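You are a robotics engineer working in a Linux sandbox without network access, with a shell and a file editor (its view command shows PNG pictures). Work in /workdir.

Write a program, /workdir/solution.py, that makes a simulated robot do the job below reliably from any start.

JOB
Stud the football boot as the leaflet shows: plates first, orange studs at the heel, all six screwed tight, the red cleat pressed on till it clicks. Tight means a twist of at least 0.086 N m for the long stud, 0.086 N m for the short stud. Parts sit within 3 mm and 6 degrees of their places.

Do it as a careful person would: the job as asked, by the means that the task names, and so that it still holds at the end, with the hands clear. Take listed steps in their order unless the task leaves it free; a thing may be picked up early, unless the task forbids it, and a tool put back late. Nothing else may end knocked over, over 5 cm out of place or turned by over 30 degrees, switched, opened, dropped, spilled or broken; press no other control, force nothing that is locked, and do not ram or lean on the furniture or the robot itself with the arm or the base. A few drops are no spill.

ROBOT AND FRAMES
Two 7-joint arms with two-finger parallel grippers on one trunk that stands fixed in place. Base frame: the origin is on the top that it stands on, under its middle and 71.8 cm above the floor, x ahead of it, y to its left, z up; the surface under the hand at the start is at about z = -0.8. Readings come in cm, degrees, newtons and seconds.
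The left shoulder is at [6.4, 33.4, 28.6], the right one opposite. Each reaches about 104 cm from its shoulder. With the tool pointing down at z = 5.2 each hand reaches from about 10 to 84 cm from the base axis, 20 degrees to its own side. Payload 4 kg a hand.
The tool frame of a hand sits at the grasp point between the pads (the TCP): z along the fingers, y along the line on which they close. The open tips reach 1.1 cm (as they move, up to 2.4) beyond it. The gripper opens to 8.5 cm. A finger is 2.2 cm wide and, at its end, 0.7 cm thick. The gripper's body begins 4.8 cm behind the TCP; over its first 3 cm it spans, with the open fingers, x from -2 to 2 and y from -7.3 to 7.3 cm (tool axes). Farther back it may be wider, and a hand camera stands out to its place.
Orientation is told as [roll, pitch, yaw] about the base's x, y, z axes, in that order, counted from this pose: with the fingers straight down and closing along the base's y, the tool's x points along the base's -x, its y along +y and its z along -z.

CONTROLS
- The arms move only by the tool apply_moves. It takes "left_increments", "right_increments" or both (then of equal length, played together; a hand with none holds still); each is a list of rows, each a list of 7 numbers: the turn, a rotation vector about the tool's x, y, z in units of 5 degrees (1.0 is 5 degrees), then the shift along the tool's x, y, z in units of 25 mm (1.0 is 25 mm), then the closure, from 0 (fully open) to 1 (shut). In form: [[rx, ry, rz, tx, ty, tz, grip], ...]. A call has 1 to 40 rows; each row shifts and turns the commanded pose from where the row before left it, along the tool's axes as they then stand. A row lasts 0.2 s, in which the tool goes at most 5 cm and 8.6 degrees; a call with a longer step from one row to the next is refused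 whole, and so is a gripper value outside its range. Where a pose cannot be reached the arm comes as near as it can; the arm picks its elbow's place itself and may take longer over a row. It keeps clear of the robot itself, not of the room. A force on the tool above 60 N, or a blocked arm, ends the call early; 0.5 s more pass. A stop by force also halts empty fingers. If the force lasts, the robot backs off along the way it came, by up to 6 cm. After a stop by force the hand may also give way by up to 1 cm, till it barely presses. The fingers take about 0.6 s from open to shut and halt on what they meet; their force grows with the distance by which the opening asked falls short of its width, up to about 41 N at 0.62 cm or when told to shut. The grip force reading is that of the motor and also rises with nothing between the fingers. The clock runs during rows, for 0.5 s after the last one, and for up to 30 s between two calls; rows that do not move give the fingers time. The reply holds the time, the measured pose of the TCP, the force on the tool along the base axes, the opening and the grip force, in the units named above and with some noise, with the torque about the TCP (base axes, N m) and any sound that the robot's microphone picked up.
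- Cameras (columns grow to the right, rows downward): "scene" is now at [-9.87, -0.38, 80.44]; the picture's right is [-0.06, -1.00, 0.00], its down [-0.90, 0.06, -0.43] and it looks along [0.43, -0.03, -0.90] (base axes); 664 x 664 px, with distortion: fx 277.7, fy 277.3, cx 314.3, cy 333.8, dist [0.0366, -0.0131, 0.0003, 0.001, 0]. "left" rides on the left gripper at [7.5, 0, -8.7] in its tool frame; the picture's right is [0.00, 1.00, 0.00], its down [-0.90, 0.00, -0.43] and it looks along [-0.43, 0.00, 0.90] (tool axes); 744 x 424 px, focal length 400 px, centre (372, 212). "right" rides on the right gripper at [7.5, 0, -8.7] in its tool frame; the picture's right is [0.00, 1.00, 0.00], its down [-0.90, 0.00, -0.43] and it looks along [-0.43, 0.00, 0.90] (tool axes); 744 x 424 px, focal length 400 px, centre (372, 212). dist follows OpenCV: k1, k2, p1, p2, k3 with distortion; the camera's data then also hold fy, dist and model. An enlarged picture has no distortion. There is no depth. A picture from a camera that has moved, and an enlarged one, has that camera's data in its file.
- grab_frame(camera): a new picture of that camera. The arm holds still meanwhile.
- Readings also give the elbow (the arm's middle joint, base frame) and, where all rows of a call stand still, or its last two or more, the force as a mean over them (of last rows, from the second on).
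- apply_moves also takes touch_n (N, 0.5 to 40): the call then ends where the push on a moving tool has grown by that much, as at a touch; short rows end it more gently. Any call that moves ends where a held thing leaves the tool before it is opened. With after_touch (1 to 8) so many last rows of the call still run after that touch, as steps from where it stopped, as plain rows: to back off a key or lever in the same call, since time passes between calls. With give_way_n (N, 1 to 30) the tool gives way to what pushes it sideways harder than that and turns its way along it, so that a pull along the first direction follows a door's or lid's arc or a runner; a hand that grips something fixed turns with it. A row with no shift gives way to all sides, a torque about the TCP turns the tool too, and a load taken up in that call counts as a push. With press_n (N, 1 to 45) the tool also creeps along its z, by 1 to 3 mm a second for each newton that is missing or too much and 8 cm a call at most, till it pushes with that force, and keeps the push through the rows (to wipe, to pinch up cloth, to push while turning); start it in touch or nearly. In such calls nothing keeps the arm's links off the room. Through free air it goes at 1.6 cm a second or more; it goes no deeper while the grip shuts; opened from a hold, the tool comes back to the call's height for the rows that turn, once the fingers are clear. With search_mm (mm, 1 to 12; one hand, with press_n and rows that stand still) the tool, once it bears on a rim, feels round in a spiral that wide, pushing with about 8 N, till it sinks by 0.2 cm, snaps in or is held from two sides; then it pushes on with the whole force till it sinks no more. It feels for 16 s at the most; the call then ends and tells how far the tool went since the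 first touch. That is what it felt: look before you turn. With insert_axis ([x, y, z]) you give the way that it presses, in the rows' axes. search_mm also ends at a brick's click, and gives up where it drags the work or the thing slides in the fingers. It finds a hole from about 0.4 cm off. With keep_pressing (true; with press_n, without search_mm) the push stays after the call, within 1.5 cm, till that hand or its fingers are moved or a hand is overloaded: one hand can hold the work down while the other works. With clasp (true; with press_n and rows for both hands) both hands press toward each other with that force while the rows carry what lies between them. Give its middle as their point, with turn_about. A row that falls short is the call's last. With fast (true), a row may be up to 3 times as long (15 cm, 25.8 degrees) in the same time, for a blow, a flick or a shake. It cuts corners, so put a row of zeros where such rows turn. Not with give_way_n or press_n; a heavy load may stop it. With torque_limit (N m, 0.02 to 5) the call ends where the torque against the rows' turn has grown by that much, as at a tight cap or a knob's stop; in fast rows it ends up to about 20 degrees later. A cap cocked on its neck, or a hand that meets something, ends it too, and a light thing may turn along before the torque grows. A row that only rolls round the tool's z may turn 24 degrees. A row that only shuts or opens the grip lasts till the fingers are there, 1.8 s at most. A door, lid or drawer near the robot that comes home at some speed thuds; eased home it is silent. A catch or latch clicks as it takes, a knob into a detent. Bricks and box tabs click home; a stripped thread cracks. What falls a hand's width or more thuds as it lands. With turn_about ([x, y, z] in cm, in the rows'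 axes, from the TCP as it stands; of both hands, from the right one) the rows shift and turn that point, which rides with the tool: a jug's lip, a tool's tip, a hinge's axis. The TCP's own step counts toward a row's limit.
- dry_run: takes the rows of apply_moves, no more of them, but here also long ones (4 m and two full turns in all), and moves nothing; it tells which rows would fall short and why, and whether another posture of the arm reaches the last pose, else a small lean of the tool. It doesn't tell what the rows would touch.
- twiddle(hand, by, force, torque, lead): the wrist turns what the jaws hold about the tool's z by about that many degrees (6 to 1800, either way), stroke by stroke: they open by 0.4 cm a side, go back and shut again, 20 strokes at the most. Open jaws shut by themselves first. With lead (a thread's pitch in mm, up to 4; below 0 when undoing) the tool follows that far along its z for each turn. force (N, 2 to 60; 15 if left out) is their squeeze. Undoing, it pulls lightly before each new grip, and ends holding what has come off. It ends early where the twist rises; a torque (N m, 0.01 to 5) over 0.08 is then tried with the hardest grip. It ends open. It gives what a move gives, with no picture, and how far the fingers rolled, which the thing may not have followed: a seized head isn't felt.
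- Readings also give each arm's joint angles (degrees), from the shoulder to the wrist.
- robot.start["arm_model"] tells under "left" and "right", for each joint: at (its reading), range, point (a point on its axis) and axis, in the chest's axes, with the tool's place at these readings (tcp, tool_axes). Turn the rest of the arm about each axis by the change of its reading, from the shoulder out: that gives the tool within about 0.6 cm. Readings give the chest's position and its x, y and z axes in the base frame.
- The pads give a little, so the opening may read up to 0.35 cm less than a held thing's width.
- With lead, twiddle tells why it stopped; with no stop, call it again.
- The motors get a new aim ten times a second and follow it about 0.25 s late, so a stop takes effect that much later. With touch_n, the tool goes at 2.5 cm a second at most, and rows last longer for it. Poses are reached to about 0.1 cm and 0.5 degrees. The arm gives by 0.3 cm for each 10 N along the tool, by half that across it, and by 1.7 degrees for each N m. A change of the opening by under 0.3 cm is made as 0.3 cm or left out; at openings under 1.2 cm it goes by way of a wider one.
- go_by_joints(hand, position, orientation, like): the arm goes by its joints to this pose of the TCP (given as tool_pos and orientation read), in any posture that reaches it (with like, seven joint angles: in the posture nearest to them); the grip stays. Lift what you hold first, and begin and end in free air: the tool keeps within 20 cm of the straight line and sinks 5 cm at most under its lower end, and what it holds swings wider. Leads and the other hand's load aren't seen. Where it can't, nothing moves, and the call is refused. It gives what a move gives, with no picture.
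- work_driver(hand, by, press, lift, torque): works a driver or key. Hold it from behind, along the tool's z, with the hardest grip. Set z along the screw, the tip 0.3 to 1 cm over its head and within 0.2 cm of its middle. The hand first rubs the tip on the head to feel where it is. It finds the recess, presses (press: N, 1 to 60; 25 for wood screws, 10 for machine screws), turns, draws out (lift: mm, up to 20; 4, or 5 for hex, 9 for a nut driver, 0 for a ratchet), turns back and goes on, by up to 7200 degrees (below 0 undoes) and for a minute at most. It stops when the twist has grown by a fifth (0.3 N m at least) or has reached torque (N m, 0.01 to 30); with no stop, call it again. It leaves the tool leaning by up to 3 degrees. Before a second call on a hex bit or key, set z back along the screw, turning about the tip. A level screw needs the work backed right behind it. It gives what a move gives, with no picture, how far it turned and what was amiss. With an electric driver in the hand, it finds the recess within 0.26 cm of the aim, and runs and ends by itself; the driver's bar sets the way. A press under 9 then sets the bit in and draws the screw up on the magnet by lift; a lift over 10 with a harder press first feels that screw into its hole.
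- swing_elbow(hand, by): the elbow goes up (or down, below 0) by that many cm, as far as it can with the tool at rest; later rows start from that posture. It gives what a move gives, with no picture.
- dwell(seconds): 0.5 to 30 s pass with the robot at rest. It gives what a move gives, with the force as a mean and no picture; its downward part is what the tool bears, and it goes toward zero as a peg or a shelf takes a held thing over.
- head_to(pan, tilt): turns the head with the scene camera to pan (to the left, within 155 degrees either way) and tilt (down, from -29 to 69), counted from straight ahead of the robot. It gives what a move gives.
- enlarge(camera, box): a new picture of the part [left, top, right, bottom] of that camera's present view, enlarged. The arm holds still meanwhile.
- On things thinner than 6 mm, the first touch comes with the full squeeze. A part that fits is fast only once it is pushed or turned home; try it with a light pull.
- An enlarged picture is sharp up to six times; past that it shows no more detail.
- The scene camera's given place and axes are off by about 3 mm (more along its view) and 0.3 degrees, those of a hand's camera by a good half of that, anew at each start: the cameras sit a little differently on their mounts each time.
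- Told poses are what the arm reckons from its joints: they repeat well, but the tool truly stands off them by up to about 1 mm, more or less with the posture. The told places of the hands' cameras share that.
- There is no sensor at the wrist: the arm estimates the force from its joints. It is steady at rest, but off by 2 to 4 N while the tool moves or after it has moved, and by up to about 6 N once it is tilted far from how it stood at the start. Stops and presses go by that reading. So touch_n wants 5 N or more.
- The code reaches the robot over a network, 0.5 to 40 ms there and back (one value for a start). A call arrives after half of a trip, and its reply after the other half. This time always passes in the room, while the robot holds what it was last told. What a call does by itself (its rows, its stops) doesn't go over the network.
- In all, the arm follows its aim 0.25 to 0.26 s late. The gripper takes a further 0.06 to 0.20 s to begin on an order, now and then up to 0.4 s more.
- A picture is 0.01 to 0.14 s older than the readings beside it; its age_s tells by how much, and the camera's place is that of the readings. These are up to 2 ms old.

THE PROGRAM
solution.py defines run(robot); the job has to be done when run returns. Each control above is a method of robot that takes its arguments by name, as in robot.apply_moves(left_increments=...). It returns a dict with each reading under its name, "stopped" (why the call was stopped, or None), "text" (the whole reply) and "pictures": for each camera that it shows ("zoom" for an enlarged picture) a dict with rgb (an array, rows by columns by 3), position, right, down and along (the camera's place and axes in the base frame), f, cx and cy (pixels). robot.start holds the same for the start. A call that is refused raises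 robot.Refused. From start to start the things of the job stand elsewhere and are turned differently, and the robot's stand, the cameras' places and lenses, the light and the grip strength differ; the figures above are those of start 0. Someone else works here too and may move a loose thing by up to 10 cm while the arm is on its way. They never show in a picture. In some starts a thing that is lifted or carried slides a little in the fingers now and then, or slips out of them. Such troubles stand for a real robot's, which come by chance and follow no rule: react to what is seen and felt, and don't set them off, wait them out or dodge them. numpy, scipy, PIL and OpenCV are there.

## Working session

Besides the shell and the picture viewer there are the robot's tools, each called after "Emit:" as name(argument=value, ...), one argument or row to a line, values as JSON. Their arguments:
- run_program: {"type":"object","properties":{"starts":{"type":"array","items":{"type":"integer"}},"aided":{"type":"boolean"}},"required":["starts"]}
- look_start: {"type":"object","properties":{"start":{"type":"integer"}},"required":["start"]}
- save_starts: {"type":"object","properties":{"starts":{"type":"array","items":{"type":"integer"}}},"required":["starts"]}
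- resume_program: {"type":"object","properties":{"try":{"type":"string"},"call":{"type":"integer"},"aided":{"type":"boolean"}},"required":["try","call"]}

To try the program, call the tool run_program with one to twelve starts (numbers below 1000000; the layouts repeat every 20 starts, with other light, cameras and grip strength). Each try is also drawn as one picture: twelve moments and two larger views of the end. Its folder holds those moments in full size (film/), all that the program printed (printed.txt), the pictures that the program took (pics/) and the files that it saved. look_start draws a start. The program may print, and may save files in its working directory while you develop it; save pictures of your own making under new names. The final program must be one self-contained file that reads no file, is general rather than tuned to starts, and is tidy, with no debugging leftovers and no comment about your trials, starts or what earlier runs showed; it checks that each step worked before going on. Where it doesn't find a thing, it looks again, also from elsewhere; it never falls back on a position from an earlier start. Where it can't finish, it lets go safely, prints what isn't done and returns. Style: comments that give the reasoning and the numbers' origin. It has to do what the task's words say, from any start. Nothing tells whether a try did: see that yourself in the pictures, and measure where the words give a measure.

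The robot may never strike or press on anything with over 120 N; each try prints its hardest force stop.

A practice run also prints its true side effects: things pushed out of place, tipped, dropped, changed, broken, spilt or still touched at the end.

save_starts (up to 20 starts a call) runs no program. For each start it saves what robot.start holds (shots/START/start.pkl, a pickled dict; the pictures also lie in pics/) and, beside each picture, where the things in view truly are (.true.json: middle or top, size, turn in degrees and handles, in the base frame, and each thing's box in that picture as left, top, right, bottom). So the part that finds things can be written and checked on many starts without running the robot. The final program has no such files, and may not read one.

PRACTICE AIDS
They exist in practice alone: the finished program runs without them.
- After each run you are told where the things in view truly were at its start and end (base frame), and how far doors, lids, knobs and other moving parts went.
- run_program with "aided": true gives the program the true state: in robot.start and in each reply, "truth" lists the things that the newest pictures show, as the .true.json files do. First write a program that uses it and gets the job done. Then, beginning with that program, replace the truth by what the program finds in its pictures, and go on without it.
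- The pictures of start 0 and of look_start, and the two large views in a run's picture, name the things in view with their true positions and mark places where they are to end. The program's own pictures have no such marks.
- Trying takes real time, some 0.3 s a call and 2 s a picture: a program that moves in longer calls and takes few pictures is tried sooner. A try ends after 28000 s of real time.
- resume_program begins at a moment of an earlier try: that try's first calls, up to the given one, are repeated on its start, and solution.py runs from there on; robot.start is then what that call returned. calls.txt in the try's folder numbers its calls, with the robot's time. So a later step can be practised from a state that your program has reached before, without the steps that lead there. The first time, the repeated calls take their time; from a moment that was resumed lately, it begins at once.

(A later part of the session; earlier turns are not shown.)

View /workdir/pics/a.png

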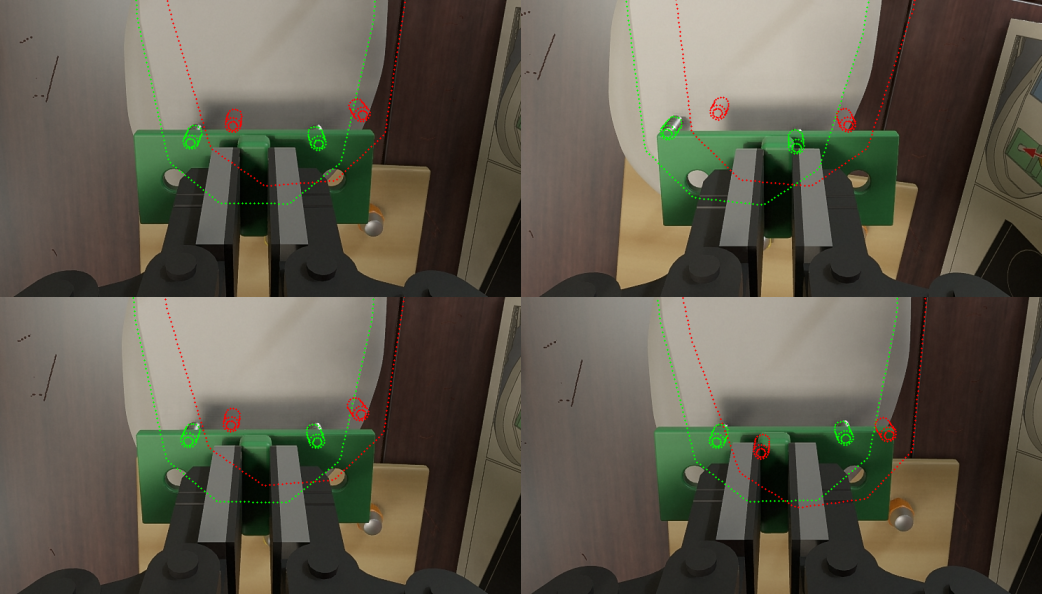

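```bash
cd /workdir && ls && wc -l src/* && cat build.sh && cat x4.py
```

```text
build.sh
cal.pkl
cal2.pkl
dev.py
e1.py
e10.py
e2.py
e3.py
e4.py
e5.py
e6.py
e7.py
e8.py
e9.py
ends.py
gr.py
hist.py
lint.py
mt.py
near.pkl
near.py
nt.sh
o1.txt
o2.txt
old
pics
pv.py
res0.13.pkl
res0.pkl
runs
shots
sk.py
slides.py
soleedge.npy
solution.py
src
st.py
start0
sub.py
t13.py
t14.py
t15.py
t16.py
t17.py
t20.py
t21.py
t22.py
t23.py
t24.py
t25.py
t26.py
t27.py
t28.py
t29.py
t30.py
t31.py
t32.py
t33.py
t34.py
t35.py
t36.py
t37.py
t38.py
t39.py
t40.py
t41.py
t42.py
t43.py
t44.py
t45.py
t46.py
t47.py
t48.py
t49.py
t50.py
t51.py
t7.py
t9.py
tb.sh
tq.py
tr.sh
x1.py
x2.py
x3.py
x4.py
   150 src/a_base.py
   286 src/b_fit.py
   258 src/c_hand.py
   116 src/d_things.py
   221 src/e_parts.py
   275 src/f_scene.py
   282 src/g_plan.py
   120 src/h_spanner.py
   496 src/j_job.py
    36 src/x_collect.py
    65 src/x_log.py
  2305 total
#!/bin/bash
# build.sh dev [extra python]  |  build.sh final
cd /workdir
if [ "$1" = final ]; then cat src/[a-w]_*.py | grep -v '#DEV$' > solution.py
else (cat src/[a-w]_*.py src/x_log.py; echo "STOP=-1; SKIP=()"; echo "$2") > solution.py; fi
python -c "exec(open('solution.py').read())" && wc -l solution.py
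DROPPED=set(); ARM=[False]; RNG=[None]
_line_up=Job.line_up
def line_up(J,site,held):
    if RNG[0] is None: RNG[0]=np.random.default_rng(int(abs(J.scene.boot[0])*1000))
    if site not in DROPPED: DROPPED.add(site); ARM[0]=True
    return _line_up(J,site,held)
Job.line_up=line_up
_play=Hand.play
def play(h,poses,**o):
    if NOW[1]>3300: raise RuntimeError('time')
    if ARM[0] and np.linalg.norm((poses[-1][0]-poses[0][0])[:2])>3:
        ARM[0]=False; k=int(RNG[0].integers(0,max(min(6,len(poses)-4),1))); note('DROP',k,len(poses),poses[k][0])
        s=_play(h,[(p,R,op if i<k else h.gap+0.4) for i,(p,R,op) in enumerate(poses[:k+7])]); h.set_jaws(0.0)
        return 'the held thing left the tool'
    return _play(h,poses,**o)
Hand.play=play
Spanner.tighten=lambda s:None
_cs=Job.check_seat
Job.check_seat=lambda J,h,s: None if s.plate else _cs(J,h,s)
_cf=Job.confirm
Job.confirm=lambda J,h,s: None if s.fast else _cf(J,h,s)
```

```bash
cd /workdir && cat src/j_job.py
```

```text
# ---------------------------------------------------------------- the job

HOVER = 2.8     # held this far above its post, a part does not hide the post from the hand's camera


class Job:
    def __init__(self, robot):
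        self.robot = robot
        self.hands = [Hand(robot, "right"), Hand(robot, "left")]
        self.scene = Scene(robot)
        self.grasp = None       # the grasp in force, if a hand holds a part
        self.failed = []        # the grasps that did not work
        self.troubles = Trouble, robot.Refused

    # ------------------------------------------------------------ getting about

    def park(self, but=None):
        for hand in sorted(self.hands, key=lambda hand: hand.aim_p[2]):
            if hand is not but:
                hand.park()

    def go(self, hand, p, R, way=UP):
        """Go to a pose from above. The way across is the lowest clear one, so nothing can fall far."""
        self.park(but=hand)
        obstacles = self.scene.obstacles()
        posture = hand.chain.posture(p, R)
        for z in (9, OVER_BOOT, 25, 28, CRUISE, ALOFT):
            z = max(z, p[2], min(hand.aim_p[2], CRUISE))
            start, end = above(hand.aim_p, max(z, hand.aim_p[2]), hand.way), above(p, z, way)
            goal = hand.chain.lifted(posture, p, R, z, way)
            if z >= ALOFT or goal is not None and all(
                    min(obstacles.room(*pose)) > 1.6 and not obstacles.is_cluttered(*pose)
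                    for pose in hand.route(start, end, R, goal)):
                break
        hand.travel(end, R, goal)
        if p[2] < SOLE_HEIGHT:
            # Down among the things on the table, not all of which are known, the hand goes by feel.
            if z > OVER_BOOT:
                hand.move(above(p, OVER_BOOT, way), R)
            hand.way = way
            hand.move(p, R, step=0.5, touch_n=15)
        elif np.linalg.norm(hand.aim_p - p) > 0.2:
            hand.move(p, R)
        if np.linalg.norm(hand.p - p) > 0.6:
            raise Trouble(f"the {hand.name} hand was stopped on its way")

    def survey(self):
        self.park()
        self.scene.survey()

    # ------------------------------------------------------------ the boot

    def find_boot(self, hand):
        scene = self.scene
        middle = scene.boot[:3]
        self.go(hand, *looking_at(middle, hand.easy_yaw(middle, scene.boot[3] + 90), CRUISE + 3))
        if not scene.find(hand.look(), SOLE, range(0, 360, 3), 0.5):
            raise Trouble("the boot is not where it was")

    def touch(self, hand, point, opening, above):
        """The height at which the finger tips meet something within `above` cm of a point on the boot."""
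        R = down(hand.easy_yaw(point, self.scene.boot[3] + 90))
        self.go(hand, point + (TIP + above + 2) * UP, R)
        hand.set_jaws(opening)
        hand.move(point + (TIP + above) * UP, R)
        if not hand.feel(2 * above):
            raise Trouble("the fingers met nothing")
        return hand.p[2] - TIP

    def calibrate(self, hand):
        """Feel the sole's height, and learn how the hand's camera truly sits on its mount.

        The posts must come out at the same places from three sides and from higher up.
        """
        TAG[0] = "cal"  #DEV
        scene = self.scene
        self.find_boot(hand)
        hand.sole = self.touch(hand, scene.on_boot(ARCH), 1.3, above=1.3)
        scene.set_sole(hand.sole)
        hand.rise(5)
        hand.set_jaws(WIDE_OPEN)
        pins = Shape(scene.pins(), spacing=0.08)
        marks = np.array([pin.mean(0) for pin in pins.solids])
        views, seen = [], []
        for side, height in ((0, 28), (-100, 10), (0, 10), (100, 10)):
            middle = scene.on_boot(marks.mean(0))
            self.go(hand, *looking_at(middle, hand.easy_yaw(middle) + side, hand.sole + height))
            view = hand.look(middle, 16)
            # As yet the camera may show the boot up to 1.5 cm too near or too far.
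            x, share = max((scene.sight_boot(view, lift, 0.5) for lift in np.linspace(-1.5, 1.5, 7)),
                           key=lambda sight: sight[1])
            note("pin", x, x - scene.boot, share)  #DEV
            if share < 0.4:
                raise Trouble("the boot's posts are not to be made out")
            views.append(view)
            seen.append(view.project(marks @ turn(UP, x[3]).T + x[:3]))
            scene.places[SOLE] = np.r_[x[:2], hand.sole, x[3]]

        def locate(x, view):
            R, eye = view.corrected(x[4:])
            return R.T @ turn(UP, x[3]), R.T @ (x[:3] - eye)

        def misses(x):
            out = [view.pixels(placed([marks], *locate(x, view))[0]) - pixels for view, pixels in zip(views, seen)]
            return np.r_[np.ravel(out), (x - told) / spread]

        # The mount is off by about 0.2 cm, more along the view, and 0.2 degrees.
        told, spread = np.r_[scene.boot, np.zeros(6)], np.array([1, 1, FIXED, 3, 0.2, 0.2, 0.7, 0.2, 0.2, 0.2])
        x = least_squares(misses, told).x
        for shape in (Shape(SOLE.solids[:2] + pins.solids), pins):
            x, shares = fit_edges([(view, shape, locate) for view in views], x, spread, [0.1, 0.07, 0.06, 0.06])
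        note("cal", hand.name, x, shares)  #DEV
        if not shares.min() > 0.35:
            raise Trouble("the pictures of the boot do not agree")
        scene.places[SOLE], hand.mount = x[:4], x[4:]
        hand.white = scene.white_in(views[0])

    def prepare(self):
        scene = self.scene
        self.survey()
        by_head, view = scene.boot[:3], scene.views[0]
        for hand in self.hands:
            if not hand.mount.any():
                self.calibrate(hand)
        error = scene.boot[:3] - view.on_level(view.project(by_head), scene.boot[2])
        note("head error", error, scene.white, [h.white for h in self.hands])  #DEV
        if np.linalg.norm(error) < 2:
            scene.mount[:3] += error @ view.R

    # ------------------------------------------------------------ fetching a part

    def viewpoints(self, hand, spot):
        """Two poses, best at right angles, from which the hand's camera sees a spot; or none."""
        obstacles, poses = self.scene.obstacles(), {}
        for yaw in range(0, 360, 20):
            p, R = looking_at(spot, yaw, CRUISE)
            if obstacles.in_sight(spot, p + R @ CAMERA) and min(obstacles.room(p, R, WIDE_OPEN)) > 4:
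                q = hand.chain.posture(p, R)
                if q is not None and min(arm.reach(p) for arm in self.hands) > 19:
                    poses[yaw] = p, R, strain(hand, q)
        pair = min(((a, b) for a, b in itertools.combinations(poses, 2) if abs(wrap(a - b)) >= 40), default=(),
                   key=lambda ab: abs(abs(wrap(ab[0] - ab[1])) - 90) / 40 + poses[ab[0]][2] + poses[ab[1]][2])
        return [poses[yaw][:2] for yaw in pair]

    def measure(self, kind, spot):
        """Look at a spot from two sides. Gives the part there, or None, and the views."""
        for hand in nearer_first(self.hands, spot):
            views = []
            for pose in self.viewpoints(hand, spot):
                self.go(hand, *pose)
                if hand.opening < WIDE_OPEN:
                    hand.set_jaws(WIDE_OPEN)
                views.append(hand.look(spot, 5 + 2 * kind.radius))
            if views:
                return (measure_plate if isinstance(kind, Plate) else measure_round)(views, kind, spot), views
        return None, []

    def spots_to_try(self, kind):
        """Spots where the head saw the kind's colour; then those seen by a hand, from all round the boot."""
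        scene = self.scene
        yield from scene.likely_spots(kind)[:4]
        for offset in ([12, 0, 0], [0, -22, 0], [0, 22, 0], [-12, 0, 0], [0, -44, 0], [0, 44, 0]):
            at = at_height(scene.boot, scene.table) + offset
            hand = nearer_first(self.hands, at)[0]
            self.go(hand, *looking_at(at, hand.easy_yaw(at), CRUISE))
            hand.set_jaws(WIDE_OPEN)
            scene.spot_parts(hand.look())
            yield from scene.likely_spots(kind)[:3]

    def examine(self, kind, spot):
        """Measure what is at a spot and note it in the scene. Gives the part there, or None, and the views."""
        scene = self.scene
        TAG[0] = "measure " + kind.name  #DEV
        part, views = self.measure(kind, spot)
        # The edge of the boot's black stand can pass for the black plate.
        if part is None or distance(scene.obstacles().large, [part.middle])[0] < 0.4:
            scene.false.append((kind, spot))
            scene.loose = [item for item in scene.loose if item[1] is not spot]
            return None, views
        part = scene.grounded(part)
        scene.single_out(spot, part)
        return part, views

    def find_part(self, kind):
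        TAG[0] = "survey"  #DEV
        self.survey()
        note("loose", [(k.name[:5], *np.round(s, 1).tolist()) for k, s in self.scene.loose])  #DEV
        for spot in self.spots_to_try(kind):
            part, views = self.examine(kind, spot)
            if part:
                return part, views
        self.scene.false = [item for item in self.scene.false if item[0] is not kind]
        raise Trouble(f"no loose {kind.name} is to be seen")

    def tool_over(self, hand, site, grasp):
        """The tool's axes for putting a part on its site."""
        heading = self.scene.boot[3]
        if isinstance(site.kind, Plate):
            heading += 180 * (grasp.frame[:, 0] @ level(heading) < 0)
        else:
            # Closing along the boot keeps the fingers off the plate's rib.
            heading = hand.easy_yaw(self.scene.on_boot(site.at), heading + 90)
        return turn(UP, heading) @ grasp.hold.R

    def pick(self, grasp, views):
        """Close on the part and lift it. Gives the part in the tool's frame."""
        hand, part, kind = grasp.hand, grasp.part, grasp.part.kind
        TAG[0] = "pick " + kind.name  #DEV
        self.park(but=hand)
        hand.set_jaws(grasp.opening)
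        self.go(hand, grasp.p + 4 * grasp.way, grasp.R, grasp.way)
        # A last look from near: someone may have moved the part meanwhile.
        lean = FIXED if part.tilt < 0.01 else 2
        near = hand.look(part.middle, 4 + 2 * kind.radius)
        now, share = fit_part(views + [near], part, [0.2, 0.2, 0.2, lean, lean, 5], [0.2, 0.12, 0.07, 0.07])
        note("near", now.middle, now.middle - part.middle, share, colour_share(near, now))  #DEV
        if share < 0.13 or colour_share(near, now) < 0.3:
            raise Trouble(f"the {kind.name} is no longer where it was")
        now = self.scene.grounded(now).shifted((hand.sole - self.scene.boot[2]) * UP)
        p = grasp.p + now.middle - part.middle
        hand.settle(p + (kind.height + 0.3) * hand.way, grasp.R)
        # Where the fingers have been stopped short before, a shallower hold has to do.
        short = 0.45 if self.scene.setbacks(part.middle) else 0.25
        if hand.feel(hand.p[2] - p[2], step=0.15) and hand.p[2] - p[2] > short:
            raise Trouble(f"the fingers met something beside the {kind.name}")
        hand.set_jaws(0.0)
        note("closed", hand.p - p, hand.gap)  #DEV
        if isinstance(kind, Lump):
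            grasp.width = max(hand.gap, 1.0)
        if not hand.holds(grasp.width):
            hand.set_jaws(grasp.opening)
            raise Trouble(f"the fingers missed the {kind.name}")
        # The closing jaws have squared the part up and centred it between them.
        held = Part(kind, grasp.hold.R.T, hand.R.T @ (now.t - hand.p) * [1, 0, 1])
        self.grasp = grasp
        # The parts weigh next to nothing: one that pulls back is caught on the boot.
        if hand.move(hand.aim_p + 1.5 * hand.way, step=0.25, touch_n=12):
            self.let_go(0.65)
            raise Trouble(f"the {kind.name} is stuck")
        return held

    def set_down(self):
        """Lower the held part till it touches, and let go."""
        grasp, hand = self.grasp, self.grasp.hand
        p, R, way = grasp.release
        if hand.holds(grasp.width):
            self.go(hand, p + 1.5 * way, R, way)
        if hand.holds(grasp.width) and hand.feel(1.6, step=0.08):
            hand.rise(0.05)
        note("set down", hand.p - p, hand.gap)  #DEV
        self.let_go(1.5)
        hand.rise(3, step=1.0)

    def let_go(self, play):
        self.grasp.hand.set_jaws(self.grasp.width + play)
        self.grasp = None

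    def liking(self, site, obstacles, hand, grasp):
        """Marks against a grasp that is like one that failed, or that would strain the arm over the site."""
        mark = sum(4 * (abs(other.R[:, 1] @ grasp.R[:, 1]) > 0.9) + 3 * (other.R[:, 2] @ grasp.R[:, 2] > 0.97)
                   for other in self.failed if np.linalg.norm(other.part.middle - grasp.part.middle) < 1.5)
        if not grasp.hold.direct:
            return -mark
        p, R = self.scene.on_boot(site.at) + (TIP + 1) * UP, self.tool_over(hand, site, grasp)
        room = min(obstacles.room(p + height * UP, R, grasp.opening)[1] for height in (4, 10))
        q = obstacles.posture(hand, p, R) if room > 1.5 else None
        return -np.inf if q is None else -mark - strain(hand, q)

    def drag(self, hand, p, R, way, shift):
        """Put the shut fingers on a part and draw it along: their rubber holds better than the table."""
        note("drag", hand.name, p, R[:, 2], way, shift)  #DEV
        hand.set_jaws(0.0)
        self.go(hand, p + 1.5 * way, R, way)
        if hand.feel(2.6, step=0.08):
            # The arm gives by 0.2 cm to about 7 N.
            hand.move(hand.aim_p - 0.2 * UP)
            hand.move(hand.aim_p + shift, step=0.25, touch_n=14)
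        hand.rise(3, step=1.0)

    def make_room(self, part, planner):
        """First see from near what really lies around a part that cannot be got; next time, draw it away."""
        if not self.scene.setbacks(part.middle):
            for kind, spot in list(self.scene.loose):
                if np.linalg.norm(spot - part.middle) < 3 + 2 * kind.radius:
                    self.examine(kind, spot)
        elif drag := planner.best_drag(part):
            self.drag(*drag)

    def fetch(self, site):
        """Take a part for the site in a direct hold; one that has fallen over is stood up first."""
        kind, scene = site.kind, self.scene
        for _ in range(6):
            part, views = self.find_part(kind)
            obstacles = scene.obstacles()
            planner = Planner(scene, self.hands, functools.partial(self.liking, site, obstacles))
            grasp = planner.plan(part) or planner.plan(part.as_lump())
            grasp and note("grasp", grasp.hand.name, grasp.p, grasp.R[:, 2], grasp.R[:, 0], grasp.worth, grasp.opening, {k: v for k, v in vars(grasp.hold).items() if k not in ("R", "grip")}, obstacles.way_in(grasp.p, grasp.R, grasp.opening), grasp.release and (grasp.release[0], grasp.release[1][:, 2]))  #DEV
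            try:
                if grasp is None or scene.setbacks(part.middle) == 3:
                    self.make_room(part, planner)
                    raise Trouble(f"the fingers cannot get at the {kind.name}")
                held = self.pick(grasp, views)
            except Trouble:
                scene.awkward.append(part.middle)
                self.failed += [grasp] if grasp else []
                raise
            if grasp.hold.direct:
                return held
            self.set_down()
        raise Trouble(f"the {kind.name} does not stay upright")

    # ------------------------------------------------------------ putting it on

    def line_up(self, site, held):
        """Hover over the site and see in one picture how the part sits in the fingers and where the posts are.

        Gives the tool's pose that would have the part seated, the part in the tool's frame, and its colour_share.
        """
        scene, grasp, hand, kind = self.scene, self.grasp, self.grasp.hand, site.kind
        TAG[0] = "hover " + kind.name  #DEV

        def seated():
            R = self.tool_over(hand, site, grasp)
            return scene.on_boot(site.at) - R @ held.t, R

        for _ in range(4):
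            p, R = seated()
            if hand.holds(grasp.width):
                self.go(hand, p + (POST_HEIGHT + HOVER - site.at[2]) * UP, R)
            if not hand.holds(grasp.width):
                raise Trouble(f"the {kind.name} slipped out of the fingers")
            view = hand.look(scene.on_boot(site.at) + 1.5 * UP, 10)
            guess = held.moved(hand.R, hand.p)
            part = fit_held(view, guess, hand.R)
            held, share = part.moved(hand.R.T, -hand.R.T @ hand.p), colour_share(view, part)
            note("in hand", hand.R.T @ (part.t - guess.t), part.middle, share, hand.gap, self.robot.near(part.middle))  #DEV
            view.paint(view.free, part.solids, 0, 0.1 * view.scale(part.t))
            if not scene.pin_boot(view, hand.sole):
                self.find_boot(hand)
            elif np.linalg.norm(seated()[0] - p) < 0.5:
                return *seated(), held, share
        raise Trouble("the boot's posts are not to be made out")

    def put_on(self, site, held):
        """Lower the part over its posts or peg as far as it goes by itself, and let go."""
        grasp, hand, kind = self.grasp, self.grasp.hand, site.kind
        top = (PEG_HEIGHT if kind is CLEAT else POST_HEIGHT) - site.at[2]
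        rest = THREAD if site.plate else BEAD if kind is CLEAT else 0
        p, R, held, share = self.line_up(site, held)

        def is_straight():
            """A stud that has met the post's rim may tip over in the fingers; its cone then hides its colour."""
            part = held.moved(hand.R, hand.p)
            view = hand.look(part.middle, 10)
            note("straight", share, colour_share(view, fit_held(view, part, hand.R)))  #DEV
            return colour_share(view, fit_held(view, part, hand.R)) > 0.55 * share

        # The hole finds the post from 1.2 mm off. Along the pads, where pictures tell least, a new try aims anew.
        nudge = (0, -0.09, 0.09)[site.tries % 3] * level(heading_of(R[:, 0]))
        site.tries += 1
        hand.settle(p + nudge + (top + 0.3) * UP, R)
        note("settled", (hand.p - p) @ turn(UP, heading_of(R[:, 0])))  #DEV
        hand.feel(0.7)
        note("touch", (hand.p - p) @ turn(UP, heading_of(R[:, 0])), self.robot.near(p - 2 * UP))  #DEV
        if not (hand.p[2] - p[2] < top - 0.05 and hand.is_caught() and is_straight()):
            # Should the part have taken after all, it would lift the boot: so it is drawn back by feel.
            if not hand.feel(-1.0) and hand.holds(grasp.width):
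                raise Trouble(f"the {kind.name} did not go on")
        if hand.p[2] - p[2] > rest + 0.1:
            hand.feel(hand.p[2] - p[2] - rest + 0.15)
        note("down", hand.p - p, self.robot.near(p - 2 * UP))  #DEV
        self.let_go(0.65)
        site.filled = True
        hand.rise(2.5, step=1.0)

    def is_on(self, hand, site):
        """Look whether the part is at its site, and where the boot now is."""
        scene = self.scene
        TAG[0] = "check " + site.kind.name  #DEV
        for _ in range(2):
            at = scene.on_boot(site.at)
            self.go(hand, *looking_at(at, hand.easy_yaw(at, scene.boot[3] + 90), at[2] + 10))
            hand.set_jaws(WIDE_OPEN)
            view = hand.look(at, 14)
            whole = view.free.copy()
            view.paint(view.free, site.part.moved(*scene.pose(SOLE)).solids, 0, 0.3 * view.scale(at))
            if scene.pin_boot(view, hand.sole):
                break
            self.find_boot(hand)
        else:
            raise Trouble("the boot is not to be made out from near")
        view.free, guess = whole, site.part.moved(*scene.pose(SOLE))
        part, share = fit_part([view], guess, [0.3, 0.3, FIXED, FIXED, FIXED, 20 if site.plate else 3],
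                               [0.3, 0.2, 0.1, 0.07])
        note("is on", part.t - guess.t, share, colour_share(view, part), self.robot.near(part.middle))  #DEV
        return np.linalg.norm(part.t - guess.t) < 0.3 and share > 0.3 and colour_share(view, part) > 0.25

    def confirm(self, hand, site):
        if not self.is_on(hand, site):
            site.clear()
            raise Trouble(f"the {site.name} is not in its place")

    def top_of(self, site):
        return self.scene.on_boot(site.at) + site.kind.height * UP

    def press_home(self, hand, site):
        """Push on the cleat's top with the shut fingers; push fits take up to 45 N."""
        self.touch(hand, self.top_of(site), 0.0, above=0.8)
        for force in (25, 45, 45):
            if not any(arm.clicked for arm in self.hands):
                hand.press(force)
        hand.rise(3)
        if not any(arm.clicked for arm in self.hands):
            raise Trouble("the cleat did not click")

    def check_seat(self, hand, site):
        """Feel whether the part is right down; at worst it would stand 1 cm higher, on top of the posts."""
        excess = self.touch(hand, self.top_of(site), 0.0, above=1.2) - self.top_of(site)[2]
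        note("height", excess)  #DEV
        hand.rise(3)
        if excess > 0.2:
            site.fast, site.filled = False, not isinstance(site.kind, Plate)
            raise Trouble(f"the {site.name} stands {10 * excess:.1f} mm too high")

    def fit(self, site):
        hand = self.hands[0]
        if not site.filled:
            held = self.fetch(site)
            hand = self.grasp.hand
            for arm in self.hands:
                arm.clicked = False
            self.put_on(site, held)
        self.confirm(hand, site)
        if site.plate and not site.fast:
            hand.set_jaws(Spanner.LOOSE)
            post = self.scene.on_boot(site.at)
            self.go(hand, post + (TIP + 3) * UP, down(hand.easy_yaw(post)))
            Spanner(hand, self.scene, site).tighten()
            site.fast = True
            self.confirm(hand, site)
        if site.kind is CLEAT and not site.fast:
            self.press_home(hand, site)
            site.fast = True
        self.check_seat(hand, site)
        site.done = True

    def make_safe(self):
        """Put down whatever is still held: where it came from, or else on what is under it."""
        for _ in range(3):
            if self.grasp:
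                with contextlib.suppress(*self.troubles):
                    self.grasp.hand.rise(3)
                    self.set_down()
        if self.grasp:
            self.grasp.hand.feel(self.grasp.hand.p[2] - TIP - self.scene.table, step=0.08)
            self.let_go(1.5)

    # ------------------------------------------------------------ the whole job

    def persist(self, step, *arguments):
        """Try a step several times. Gives None once it has worked, else what went wrong last."""
        for _ in range(5):
            try:
                self.make_safe()
                return step(*arguments)
            except self.troubles as trouble:
                reason = str(trouble)
                print("T:", re.sub("the |fingers|plate|out of|is to be seen|where it was", "", reason[:150]), end=";")  #DEV
                note("TROUBLE", reason)  #DEV
        return reason

    def run(self):
        sites = self.scene.sites
        unprepared = self.persist(self.prepare)
        reasons = dict.fromkeys(sites, unprepared or "its plate is missing")
        plates = {site.kind: site for site in sites if isinstance(site.kind, Plate)}
        for _, step in itertools.groupby(sites, lambda site: type(site.kind)):
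            # Each step gets a second round, since taking one part away may have made room at another.
            for site in list(step) * 2:
                if sites.index(site) in SKIP or 0 <= STOP < sites.index(site): continue  #DEV
                if not (unprepared or site.done or site.plate and not plates[site.plate].done):
                    note("SITE", site.name)  #DEV
                    reasons[site] = self.persist(self.fit, site)
        unparked = self.persist(self.park)
        for site in sites:
            if sites.index(site) in SKIP or 0 <= STOP < sites.index(site): continue  #DEV
            if not site.done:
                print(f"Not done: the {site.name} ({reasons[site]}).")
        if unparked:
            print(f"Not done: taking the hands away ({unparked}).")


def run(robot):
    Job(robot).run()
```

```bash
cd /workdir && cat src/a_base.py src/c_hand.py
```

```text
import collections
import contextlib
import functools
import itertools
import re

import cv2
import numpy as np
from scipy.optimize import least_squares
from scipy.spatial import ConvexHull
from scipy.spatial.transform import Rotation

UP = np.array([0.0, 0.0, 1.0])
FINGERS_DOWN = np.diag([-1.0, 1.0, -1.0])


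class Trouble(Exception):
    """A step did not work; the message says which."""


# ---------------------------------------------------------------- geometry

def unit(v):
    v = np.asarray(v, float)
    return v / np.linalg.norm(v, axis=-1, keepdims=True)


def turn(axis, degrees):
    return Rotation.from_rotvec(unit(axis) * np.radians(degrees)).as_matrix()


def turn_by(vector):
    """Rotation matrix of a rotation vector in degrees."""
    return cv2.Rodrigues(np.radians(np.asarray(vector, float)))[0]


def turn_between(a, b):
    """Rotation vector (degrees, in a's axes) that takes the axes a to the axes b."""
    return np.degrees(Rotation.from_matrix(a.T @ b).as_rotvec())


def level(heading):
    return np.array([np.cos(np.radians(heading)), np.sin(np.radians(heading)), 0.0])


def heading_of(v):
    return float(np.degrees(np.arctan2(v[1], v[0])))


def wrap(angle, period=360.0):
    return (angle + period / 2) % period - period / 2


def down(yaw):
    """Tool axes with the fingers straight down; the camera looks toward heading yaw."""
    return turn(UP, yaw) @ FINGERS_DOWN


def leaning(lean):
    """Tool axes leant about the closing line; above 0 the camera goes up."""
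    return turn([0, 1, 0], lean) @ FINGERS_DOWN


def at_height(p, z):
    return np.array([p[0], p[1], z])


OVER_BOOT = 22.0    # at this TCP height the fingers, and a part in them, clear the studded sole


def above(p, z, way):
    """The point at height z on the way up from p, which runs along `way` till it is over the boot."""
    return at_height(p + max(min(z, OVER_BOOT) - p[2], 0) * way, z)


# ---------------------------------------------------------------- the arms

class Chain:
    """Kinematics of one arm, from robot.start["arm_model"]."""

    def __init__(self, model, chest):
        self.zero = np.array(model["at"], float)
        self.low, self.high = np.array(model["range"], float).T
        self.points = np.array(model["point"], float) + chest
        self.axes = unit(model["axis"])
        self.tcp = np.array(model["tcp"], float) + chest
        self.tool = np.array(model["tool_axes"], float).T

    def forward(self, q):
        """TCP, tool axes, and each joint's point and axis at the angles q."""
        R, t = np.eye(3), np.zeros(3)
        points, axes = np.empty((7, 3)), np.empty((7, 3))
        for i in range(7):
            points[i], axes[i] = R @ self.points[i] + t, R @ self.axes[i]
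            step = turn_by(axes[i] * (q[i] - self.zero[i]))
            R, t = step @ R, step @ (t - points[i]) + points[i]
        return R @ self.tcp + t, R @ self.tool, points, axes

    def solve(self, p, R, seed, swivel=0.0):
        """Angles that reach the pose with the third joint at swivel, or None.

        With the third joint at 0 the elbow stands straight above the line from
        shoulder to wrist, well clear of the head's pole and of the table.
        """
        q = np.array(seed, float)
        q[2] = swivel
        free = [0, 1, 3, 4, 5, 6]
        for _ in range(60):
            tcp, tool, points, axes = self.forward(q)
            miss = np.r_[(p - tcp) / 30, cv2.Rodrigues(R @ tool.T)[0].ravel()]
            if np.abs(miss).max() < 1e-3:
                return wrap(q if q[5] > 0 else q * [1, 1, 1, 1, 1, -1, 1] + [0, 0, 0, 0, 180, 0, 180])
            J = np.vstack([np.cross(axes, tcp - points).T / 30, axes.T])[:, free]
            step = np.degrees(np.linalg.solve(J.T @ J + 1e-4 * np.eye(6), J.T @ miss))
            q[free] += step * min(1.0, 25 / np.abs(step).max())
        return None

    def slack(self, q):
        """Degrees to the nearest joint limit."""
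        return float(min((q - self.low).min(), (self.high - q).min()))

    def posture(self, p, R):
        """An elbow-up posture for the pose with room to the joint limits, or None.

        The wrist always bends the same way, so that rows lead from any such posture to any other.
        """
        wrist = p - R[:, 2] * np.linalg.norm(self.tcp - self.points[5])
        base = heading_of(wrist - self.points[0]) * self.axes[0][2]
        best, best_worth = None, -np.inf
        seed = [base, 15, 0, 110, 10, 55, 0]
        for swivel in (0, 20, -20, 40, -40):
            q = self.solve(p, R, seed, swivel)
            if q is None:
                continue
            if swivel == 0:
                seed = q
            worth = min(self.slack(q), 8) - abs(swivel) / 10
            if self.slack(q) > 1 and q[5] > 8 and worth > best_worth:
                best, best_worth = q, worth
            if best_worth > 6:
                break
        return best

    def lifted(self, q, p, R, z, way):
        """The posture that q at the pose turns into as the tool rises to z, or None."""
        for height in np.linspace(p[2], z, int(abs(z - p[2]) / 8) + 2)[1:]:
            before, q = q, None if q is None else self.solve(above(p, height, way), R, q, q[2])
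            if q is None or self.slack(q) < 1 or np.abs(q - before).max() > 50:
                return None
        return q


# ---------------------------------------------------------------- a hand

WIDE_OPEN = 8.5
TIP = 2.45      # the finger tips touch this far beyond the TCP at openings under 3 cm
CRUISE = 33.0   # at this TCP height the tips clear the leaflet, which is 26.5 cm tall
ALOFT = 48.0    # and at this one the lamp too
CAMERA = np.array([7.5, 0, -8.7])


def finger_solids(opening):
    """Pads, their backing and the linkage in the tool's frame, as the cameras show them."""
    h = opening / 2
    pad = np.vstack([box([-x, x], [h, h + 0.7], [z])
                     for x, z in ((0.8, TIP), (1.02, TIP - 0.1), (1.1, TIP - 0.3), (1.1, -1.2))])
    backing = box([-1.1, 1.1], [h, h + 1.4], [1.3, -1.2])
    linkage = np.vstack([box([-1.9, 1.9], [h, h + 2.7], [-1.2]), box([-2, 2], [0, 7], [-6.3, -8.2])])
    return [solid * [1, side, 1] for solid in (pad, backing, linkage) for side in (-1, 1)]


@functools.lru_cache(maxsize=None)
def hand_points(opening):
    """Points all over the hand, up to the wrist; the bulky pieces are taken 0.5 cm larger."""
    pieces = finger_solids(opening) + [
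        lathe([(4.2, -7.5), (4.2, -13)], 12), lathe([(5.2, -13), (6.5, -37)], 12),
        box([-5.7, 0], [-2.5, 2.5], [-8.4, -13]),       # the camera's clamp
        box([0, 11], [-3, 3], [-7.5, -12]),             # the camera
        box([0, 8.7], [-5, 5], [-13.3, -17.5])]         # the arm's own camera housing
    return np.vstack([surface_points(solid, spacing)
                      for solid, spacing in zip(pieces, [0.6] * 2 + [1.0] * 2 + [2.5] * 7)])


class Hand:
    """An arm with its gripper and camera.

    p and R are the measured pose; aim_p and aim_R the commanded one, from which rows go on.
    way is the tool's step for each cm that it rises: straight up, unless it has reached in at a slant.
    """

    def __init__(self, robot, name):
        self.robot, self.name = robot, name
        self.chain = Chain(robot.start["arm_model"][name], np.array(robot.start["chest position"]))
        self.foot = at_height(self.chain.points[0], 0)
        self.mount, self.white = np.zeros(6), np.ones(3)
        self.sole = None        # the sole's height as this arm reckons it
        self.clicked = False
        self.read(robot.start)
        self.aim_p, self.aim_R, self.opening, self.way = self.p, self.R, WIDE_OPEN, UP

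    def read(self, reply):
        def reading(key):
            return np.array(reply[f"{self.name}_{key}"], float)

        self.p, self.q = reading("tool_pos"), reading("joint angles")
        self.R = Rotation.from_euler("xyz", reading("orientation"), True).as_matrix() @ FINGERS_DOWN
        self.gap, self.squeeze = float(reading("finger_gap")), float(reading("gripper_force"))
        self.force = reading("force")
        self.clicked |= bool(re.search("heard.*(snap|click)", reply["text"]))

    def call(self, control, **arguments):
        """Use one of the robot's controls. Tells why it stopped early, if it did."""
        try:
            reply = control(**arguments)
        except self.robot.Refused:
            self.aim_p, self.aim_R = self.p, self.R
            raise
        self.read(reply)
        if reply["stopped"]:
            self.aim_p, self.aim_R = self.p, self.R
        return reply["stopped"]

    def bearing(self, p):
        return heading_of(p - self.foot)

    def easy_yaw(self, p, near=None):
        """The yaw at p with the last joint in mid-range, or the nearest to it of near and its opposite."""
        middle = self.bearing(p) + 180
        return middle if near is None else middle + wrap(near - middle, 180)

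    def reach(self, p):
        return np.linalg.norm((p - self.foot)[:2])

    def play(self, poses, **options):
        """Go through (place, axes, opening) poses, one to a row.

        The arm takes a row's shift in whole tenths of a millimetre; what is left over goes into the next row.
        """
        for first in range(0, len(poses), 40):
            rows = []
            for p, R, opening in poses[first:first + 40]:
                turning, shift = np.round(turn_between(self.aim_R, R), 1), np.round((p - self.aim_p) @ self.aim_R, 2)
                rows.append(np.r_[turning / 5, shift / 2.5, np.clip(1 - opening / WIDE_OPEN, 0, 1)].tolist())
                self.aim_p, self.aim_R = self.aim_p + self.aim_R @ shift, self.aim_R @ turn_by(turning)
                self.opening = opening
            stopped = self.call(self.robot.apply_moves, **{self.name + "_increments": rows}, **options)
            if stopped:
                return stopped
        return None

    def move(self, p, R=None, step=3.0, opening=None, **options):
        """Go along a straight line. 8 degrees a row stay under the limit of 8.6.

        Something leaving the fingers stops the call but not the move; their opening tells of it.
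        """
        R, opening = self.aim_R if R is None else R, self.opening if opening is None else opening
        for _ in range(2):
            whole = turn_between(self.aim_R, R)
            count = int(max(np.linalg.norm(p - self.aim_p) / step, np.linalg.norm(whole) / 8)) + 1
            stopped = self.play([(self.aim_p + (p - self.aim_p) * s, self.aim_R @ turn_by(whole * s), opening)
                                 for s in np.r_[np.arange(1, count + 1) / count, 1]], **options)
            if not stopped or "left the tool" not in stopped:
                break
        return stopped

    def rise(self, by, step=3.0):
        self.move(self.aim_p + by * self.way, step=step)

    def settle(self, p, R):
        """Come down to a pose exactly.

        The joints' friction leaves a miss of a millimetre or so, half of it by chance and half by the way
        that the tool last went. So its mean is taken out over some steps that all go down.
        """
        offset = np.zeros(3)
        for height, gain in ((1.1, 0.7), (0.75, 0.4), (0.45, 0.3), (0.2, 0.25), (0, 0)):
            self.move(p + height * self.way + offset, R, step=1.0)
            offset += gain * np.clip(p + height * self.way - self.p, -0.5, 0.5)

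    def trim(self):
        """Draw the reckoned aim toward the measured pose, so that no error adds up over the job.

        Up to 0.25 cm and 0.7 degrees may be mere friction, and count for less.
        """
        miss, askew = self.p - self.aim_p, turn_between(self.aim_R, self.R)
        self.aim_p = self.aim_p + miss * (0.3 if np.linalg.norm(miss) < 0.25 else 1)
        self.aim_R = self.aim_R @ turn_by(askew * (0.3 if np.linalg.norm(askew) < 0.7 else 1))

    def set_jaws(self, opening):
        self.move(self.aim_p, opening=opening)

    def holds(self, width):
        return abs(self.gap - width) < 0.3

    def feel(self, depth, step=0.05):
        """Go down by up to depth cm (up, below 0); True if something stops the tool on the way.

        The force reading lags, so only slow rows end gently. It also jumps by some newtons when
        the joints turn round, so a stop counts as a touch only when a second push gets no farther.
        """
        goal, R, left = self.aim_p - depth * self.way, self.aim_R, np.inf
        for force in (5, 5, 6, 7, 7, 8):
            stopped = self.move(goal, R, step, touch_n=force)
            if not stopped:
                return False
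            if "row's line" in stopped:
                self.aim_p, self.aim_R = goal + (self.p[2] - goal[2]) * self.way, R
            before, left, step = left, (self.p[2] - goal[2]) * np.sign(depth), 0.05
            if before - left < 0.04:
                break
        return True

    def is_caught(self):
        """Whether the held part resists a gentle push along the closing line, as it does on its post."""
        here = self.aim_p
        return any(self.move(here + way * self.aim_R[:, 1], step=0.05, touch_n=6) for way in (0.45, -0.45, 0))

    def press(self, force):
        """Push straight down with that force, then ease off."""
        self.play([(self.aim_p, self.aim_R, self.opening)] * 10, press_n=force, insert_axis=(-self.aim_R[2]).tolist())
        self.aim_p, self.aim_R = self.p, self.R

    def route(self, start, p, R, goal):
        """The poses that an even run of the joints to goal would pass, but without its sag."""
        ends = [(place - tcp, turn_between(tool, axes)) for place, axes, (tcp, tool, _, _)
                in ((start, self.aim_R, self.chain.forward(self.q)), (p, R, self.chain.forward(goal)))]

        def pose(s):
            tcp, tool, _, _ = self.chain.forward(self.q + s * (goal - self.q))
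            shift, turning = np.average(ends, 0, (1 - s, s))
            return at_height(tcp + shift, start[2] + s * (p[2] - start[2])), tool @ turn_by(turning), self.opening

        tenths = [pose(s) for s in np.linspace(0, 1, 11)]
        rows = 10 * max(max(np.linalg.norm(b[0] - a[0]) / 4, np.linalg.norm(turn_between(a[1], b[1])) / 7.5)
                        for a, b in zip(tenths, tenths[1:]))
        # Where a joint has to go faster than 9 degrees a row, the arm helps out by swinging its elbow.
        count = int(max(rows, np.abs(goal - self.q).max() / 9)) + 1
        return [pose(s) for s in np.r_[np.arange(1, count + 1) / count, 1]]

    def by_joints(self, p, R, goal):
        """Change the arm's posture; the tool may sink by 5 cm on the way, so it goes higher first."""
        self.rise(max(CRUISE + 5 - self.aim_p[2], 0))
        p = at_height(p, max(p[2], CRUISE + 5))
        angles = Rotation.from_matrix(R @ FINGERS_DOWN).as_euler("xyz", True)
        with contextlib.suppress(self.robot.Refused):
            if not self.call(self.robot.go_by_joints, hand=self.name, position=p.tolist(),
                             orientation=angles.tolist(), like=goal.tolist()):
                self.aim_p, self.aim_R = p, R

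    def raise_elbow(self):
        """Rolling the tool makes the elbow creep sideways; swing it back to the top."""
        joints = self.chain.forward(self.q)[2]
        if abs((joints[3] - self.foot) @ level(self.bearing(joints[5]) + 90)) > 6:
            with contextlib.suppress(self.robot.Refused):
                self.call(self.robot.swing_elbow, hand=self.name, by=15)

    def travel(self, p, R, goal):
        """Rise to the height of p, then go across to it through free air, into the posture goal."""
        if goal is None:
            raise Trouble(f"the {self.name} hand cannot reach {np.round(p, 1)}")
        if self.way is not UP:
            self.rise(max(min(p[2], OVER_BOOT) - self.aim_p[2], 0))
        self.way, stuck = UP, False
        for _ in range(3):
            if p[2] - self.aim_p[2] > 0.5:
                self.rise(p[2] - self.aim_p[2])
            self.raise_elbow()
            if stuck or abs(goal[2] - self.q[2]) > 80 or goal[5] * self.q[5] < 0:
                self.by_joints(p, R, goal)
            stopped = self.play(self.route(self.aim_p, p, R, goal))
            if np.linalg.norm(self.p - p) < 1 and np.linalg.norm(turn_between(self.R, R)) < 3:
                return self.trim()
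            self.aim_p, self.aim_R, stuck = self.p, self.R, not stopped
        raise Trouble(f"the {self.name} hand did not get to {np.round(p, 1)}")

    def park(self):
        """Wait at the arm's own side, clear of the other arm and of the head camera's view."""
        side = np.sign(self.foot[1])
        place = self.foot + 42 * level(45 * side) + ALOFT * UP
        if np.linalg.norm(self.aim_p - place) > 1:
            R = down(self.easy_yaw(place))
            self.travel(place, R, self.chain.posture(place, R))

    def look(self, at=None, across=None):
        """A picture from the hand's camera, enlarged to show `across` cm around the point `at`."""
        if at is None:
            picture = self.robot.grab_frame(camera=self.name)["pictures"][self.name]
        else:
            # The camera's place, axes, focal length and picture size are those of the robot's data.
            x, y, z = self.R.T @ (at - self.p) - CAMERA
            depth = 0.903 * z - 0.43 * x
            middle = 400 * np.array([y, -0.903 * x - 0.43 * z]) / depth + [372, 212]
            half = np.array([372, 212]) * np.clip(400 * across / depth / 424, 1 / 6, 0.95)
            middle = np.clip(middle, half, [744, 424] - half)
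            window = np.round(np.r_[middle - half, middle + half]).astype(int).tolist()
            picture = self.robot.enlarge(camera=self.name, box=window)["pictures"]["zoom"]
        view = View(picture, self.mount, self.white)
        # Wide open, the fingers draw back by 1.3 cm.
        back = 1.3 * (self.gap / WIDE_OPEN) ** 3 * self.R[:, 2]
        view.paint(view.free, placed(finger_solids(self.gap), self.R, self.p - back), 0, 0.1 * view.scale(self.p))
        return view


def looking_at(point, yaw, z):
    """Pose at height z from which the camera, 25.5 degrees off the fingers, has the point in its middle."""
    R = down(yaw)
    eye = point + (z - CAMERA[2] - point[2]) * (UP - 0.477 * level(yaw))
    return eye - R @ CAMERA, R
```

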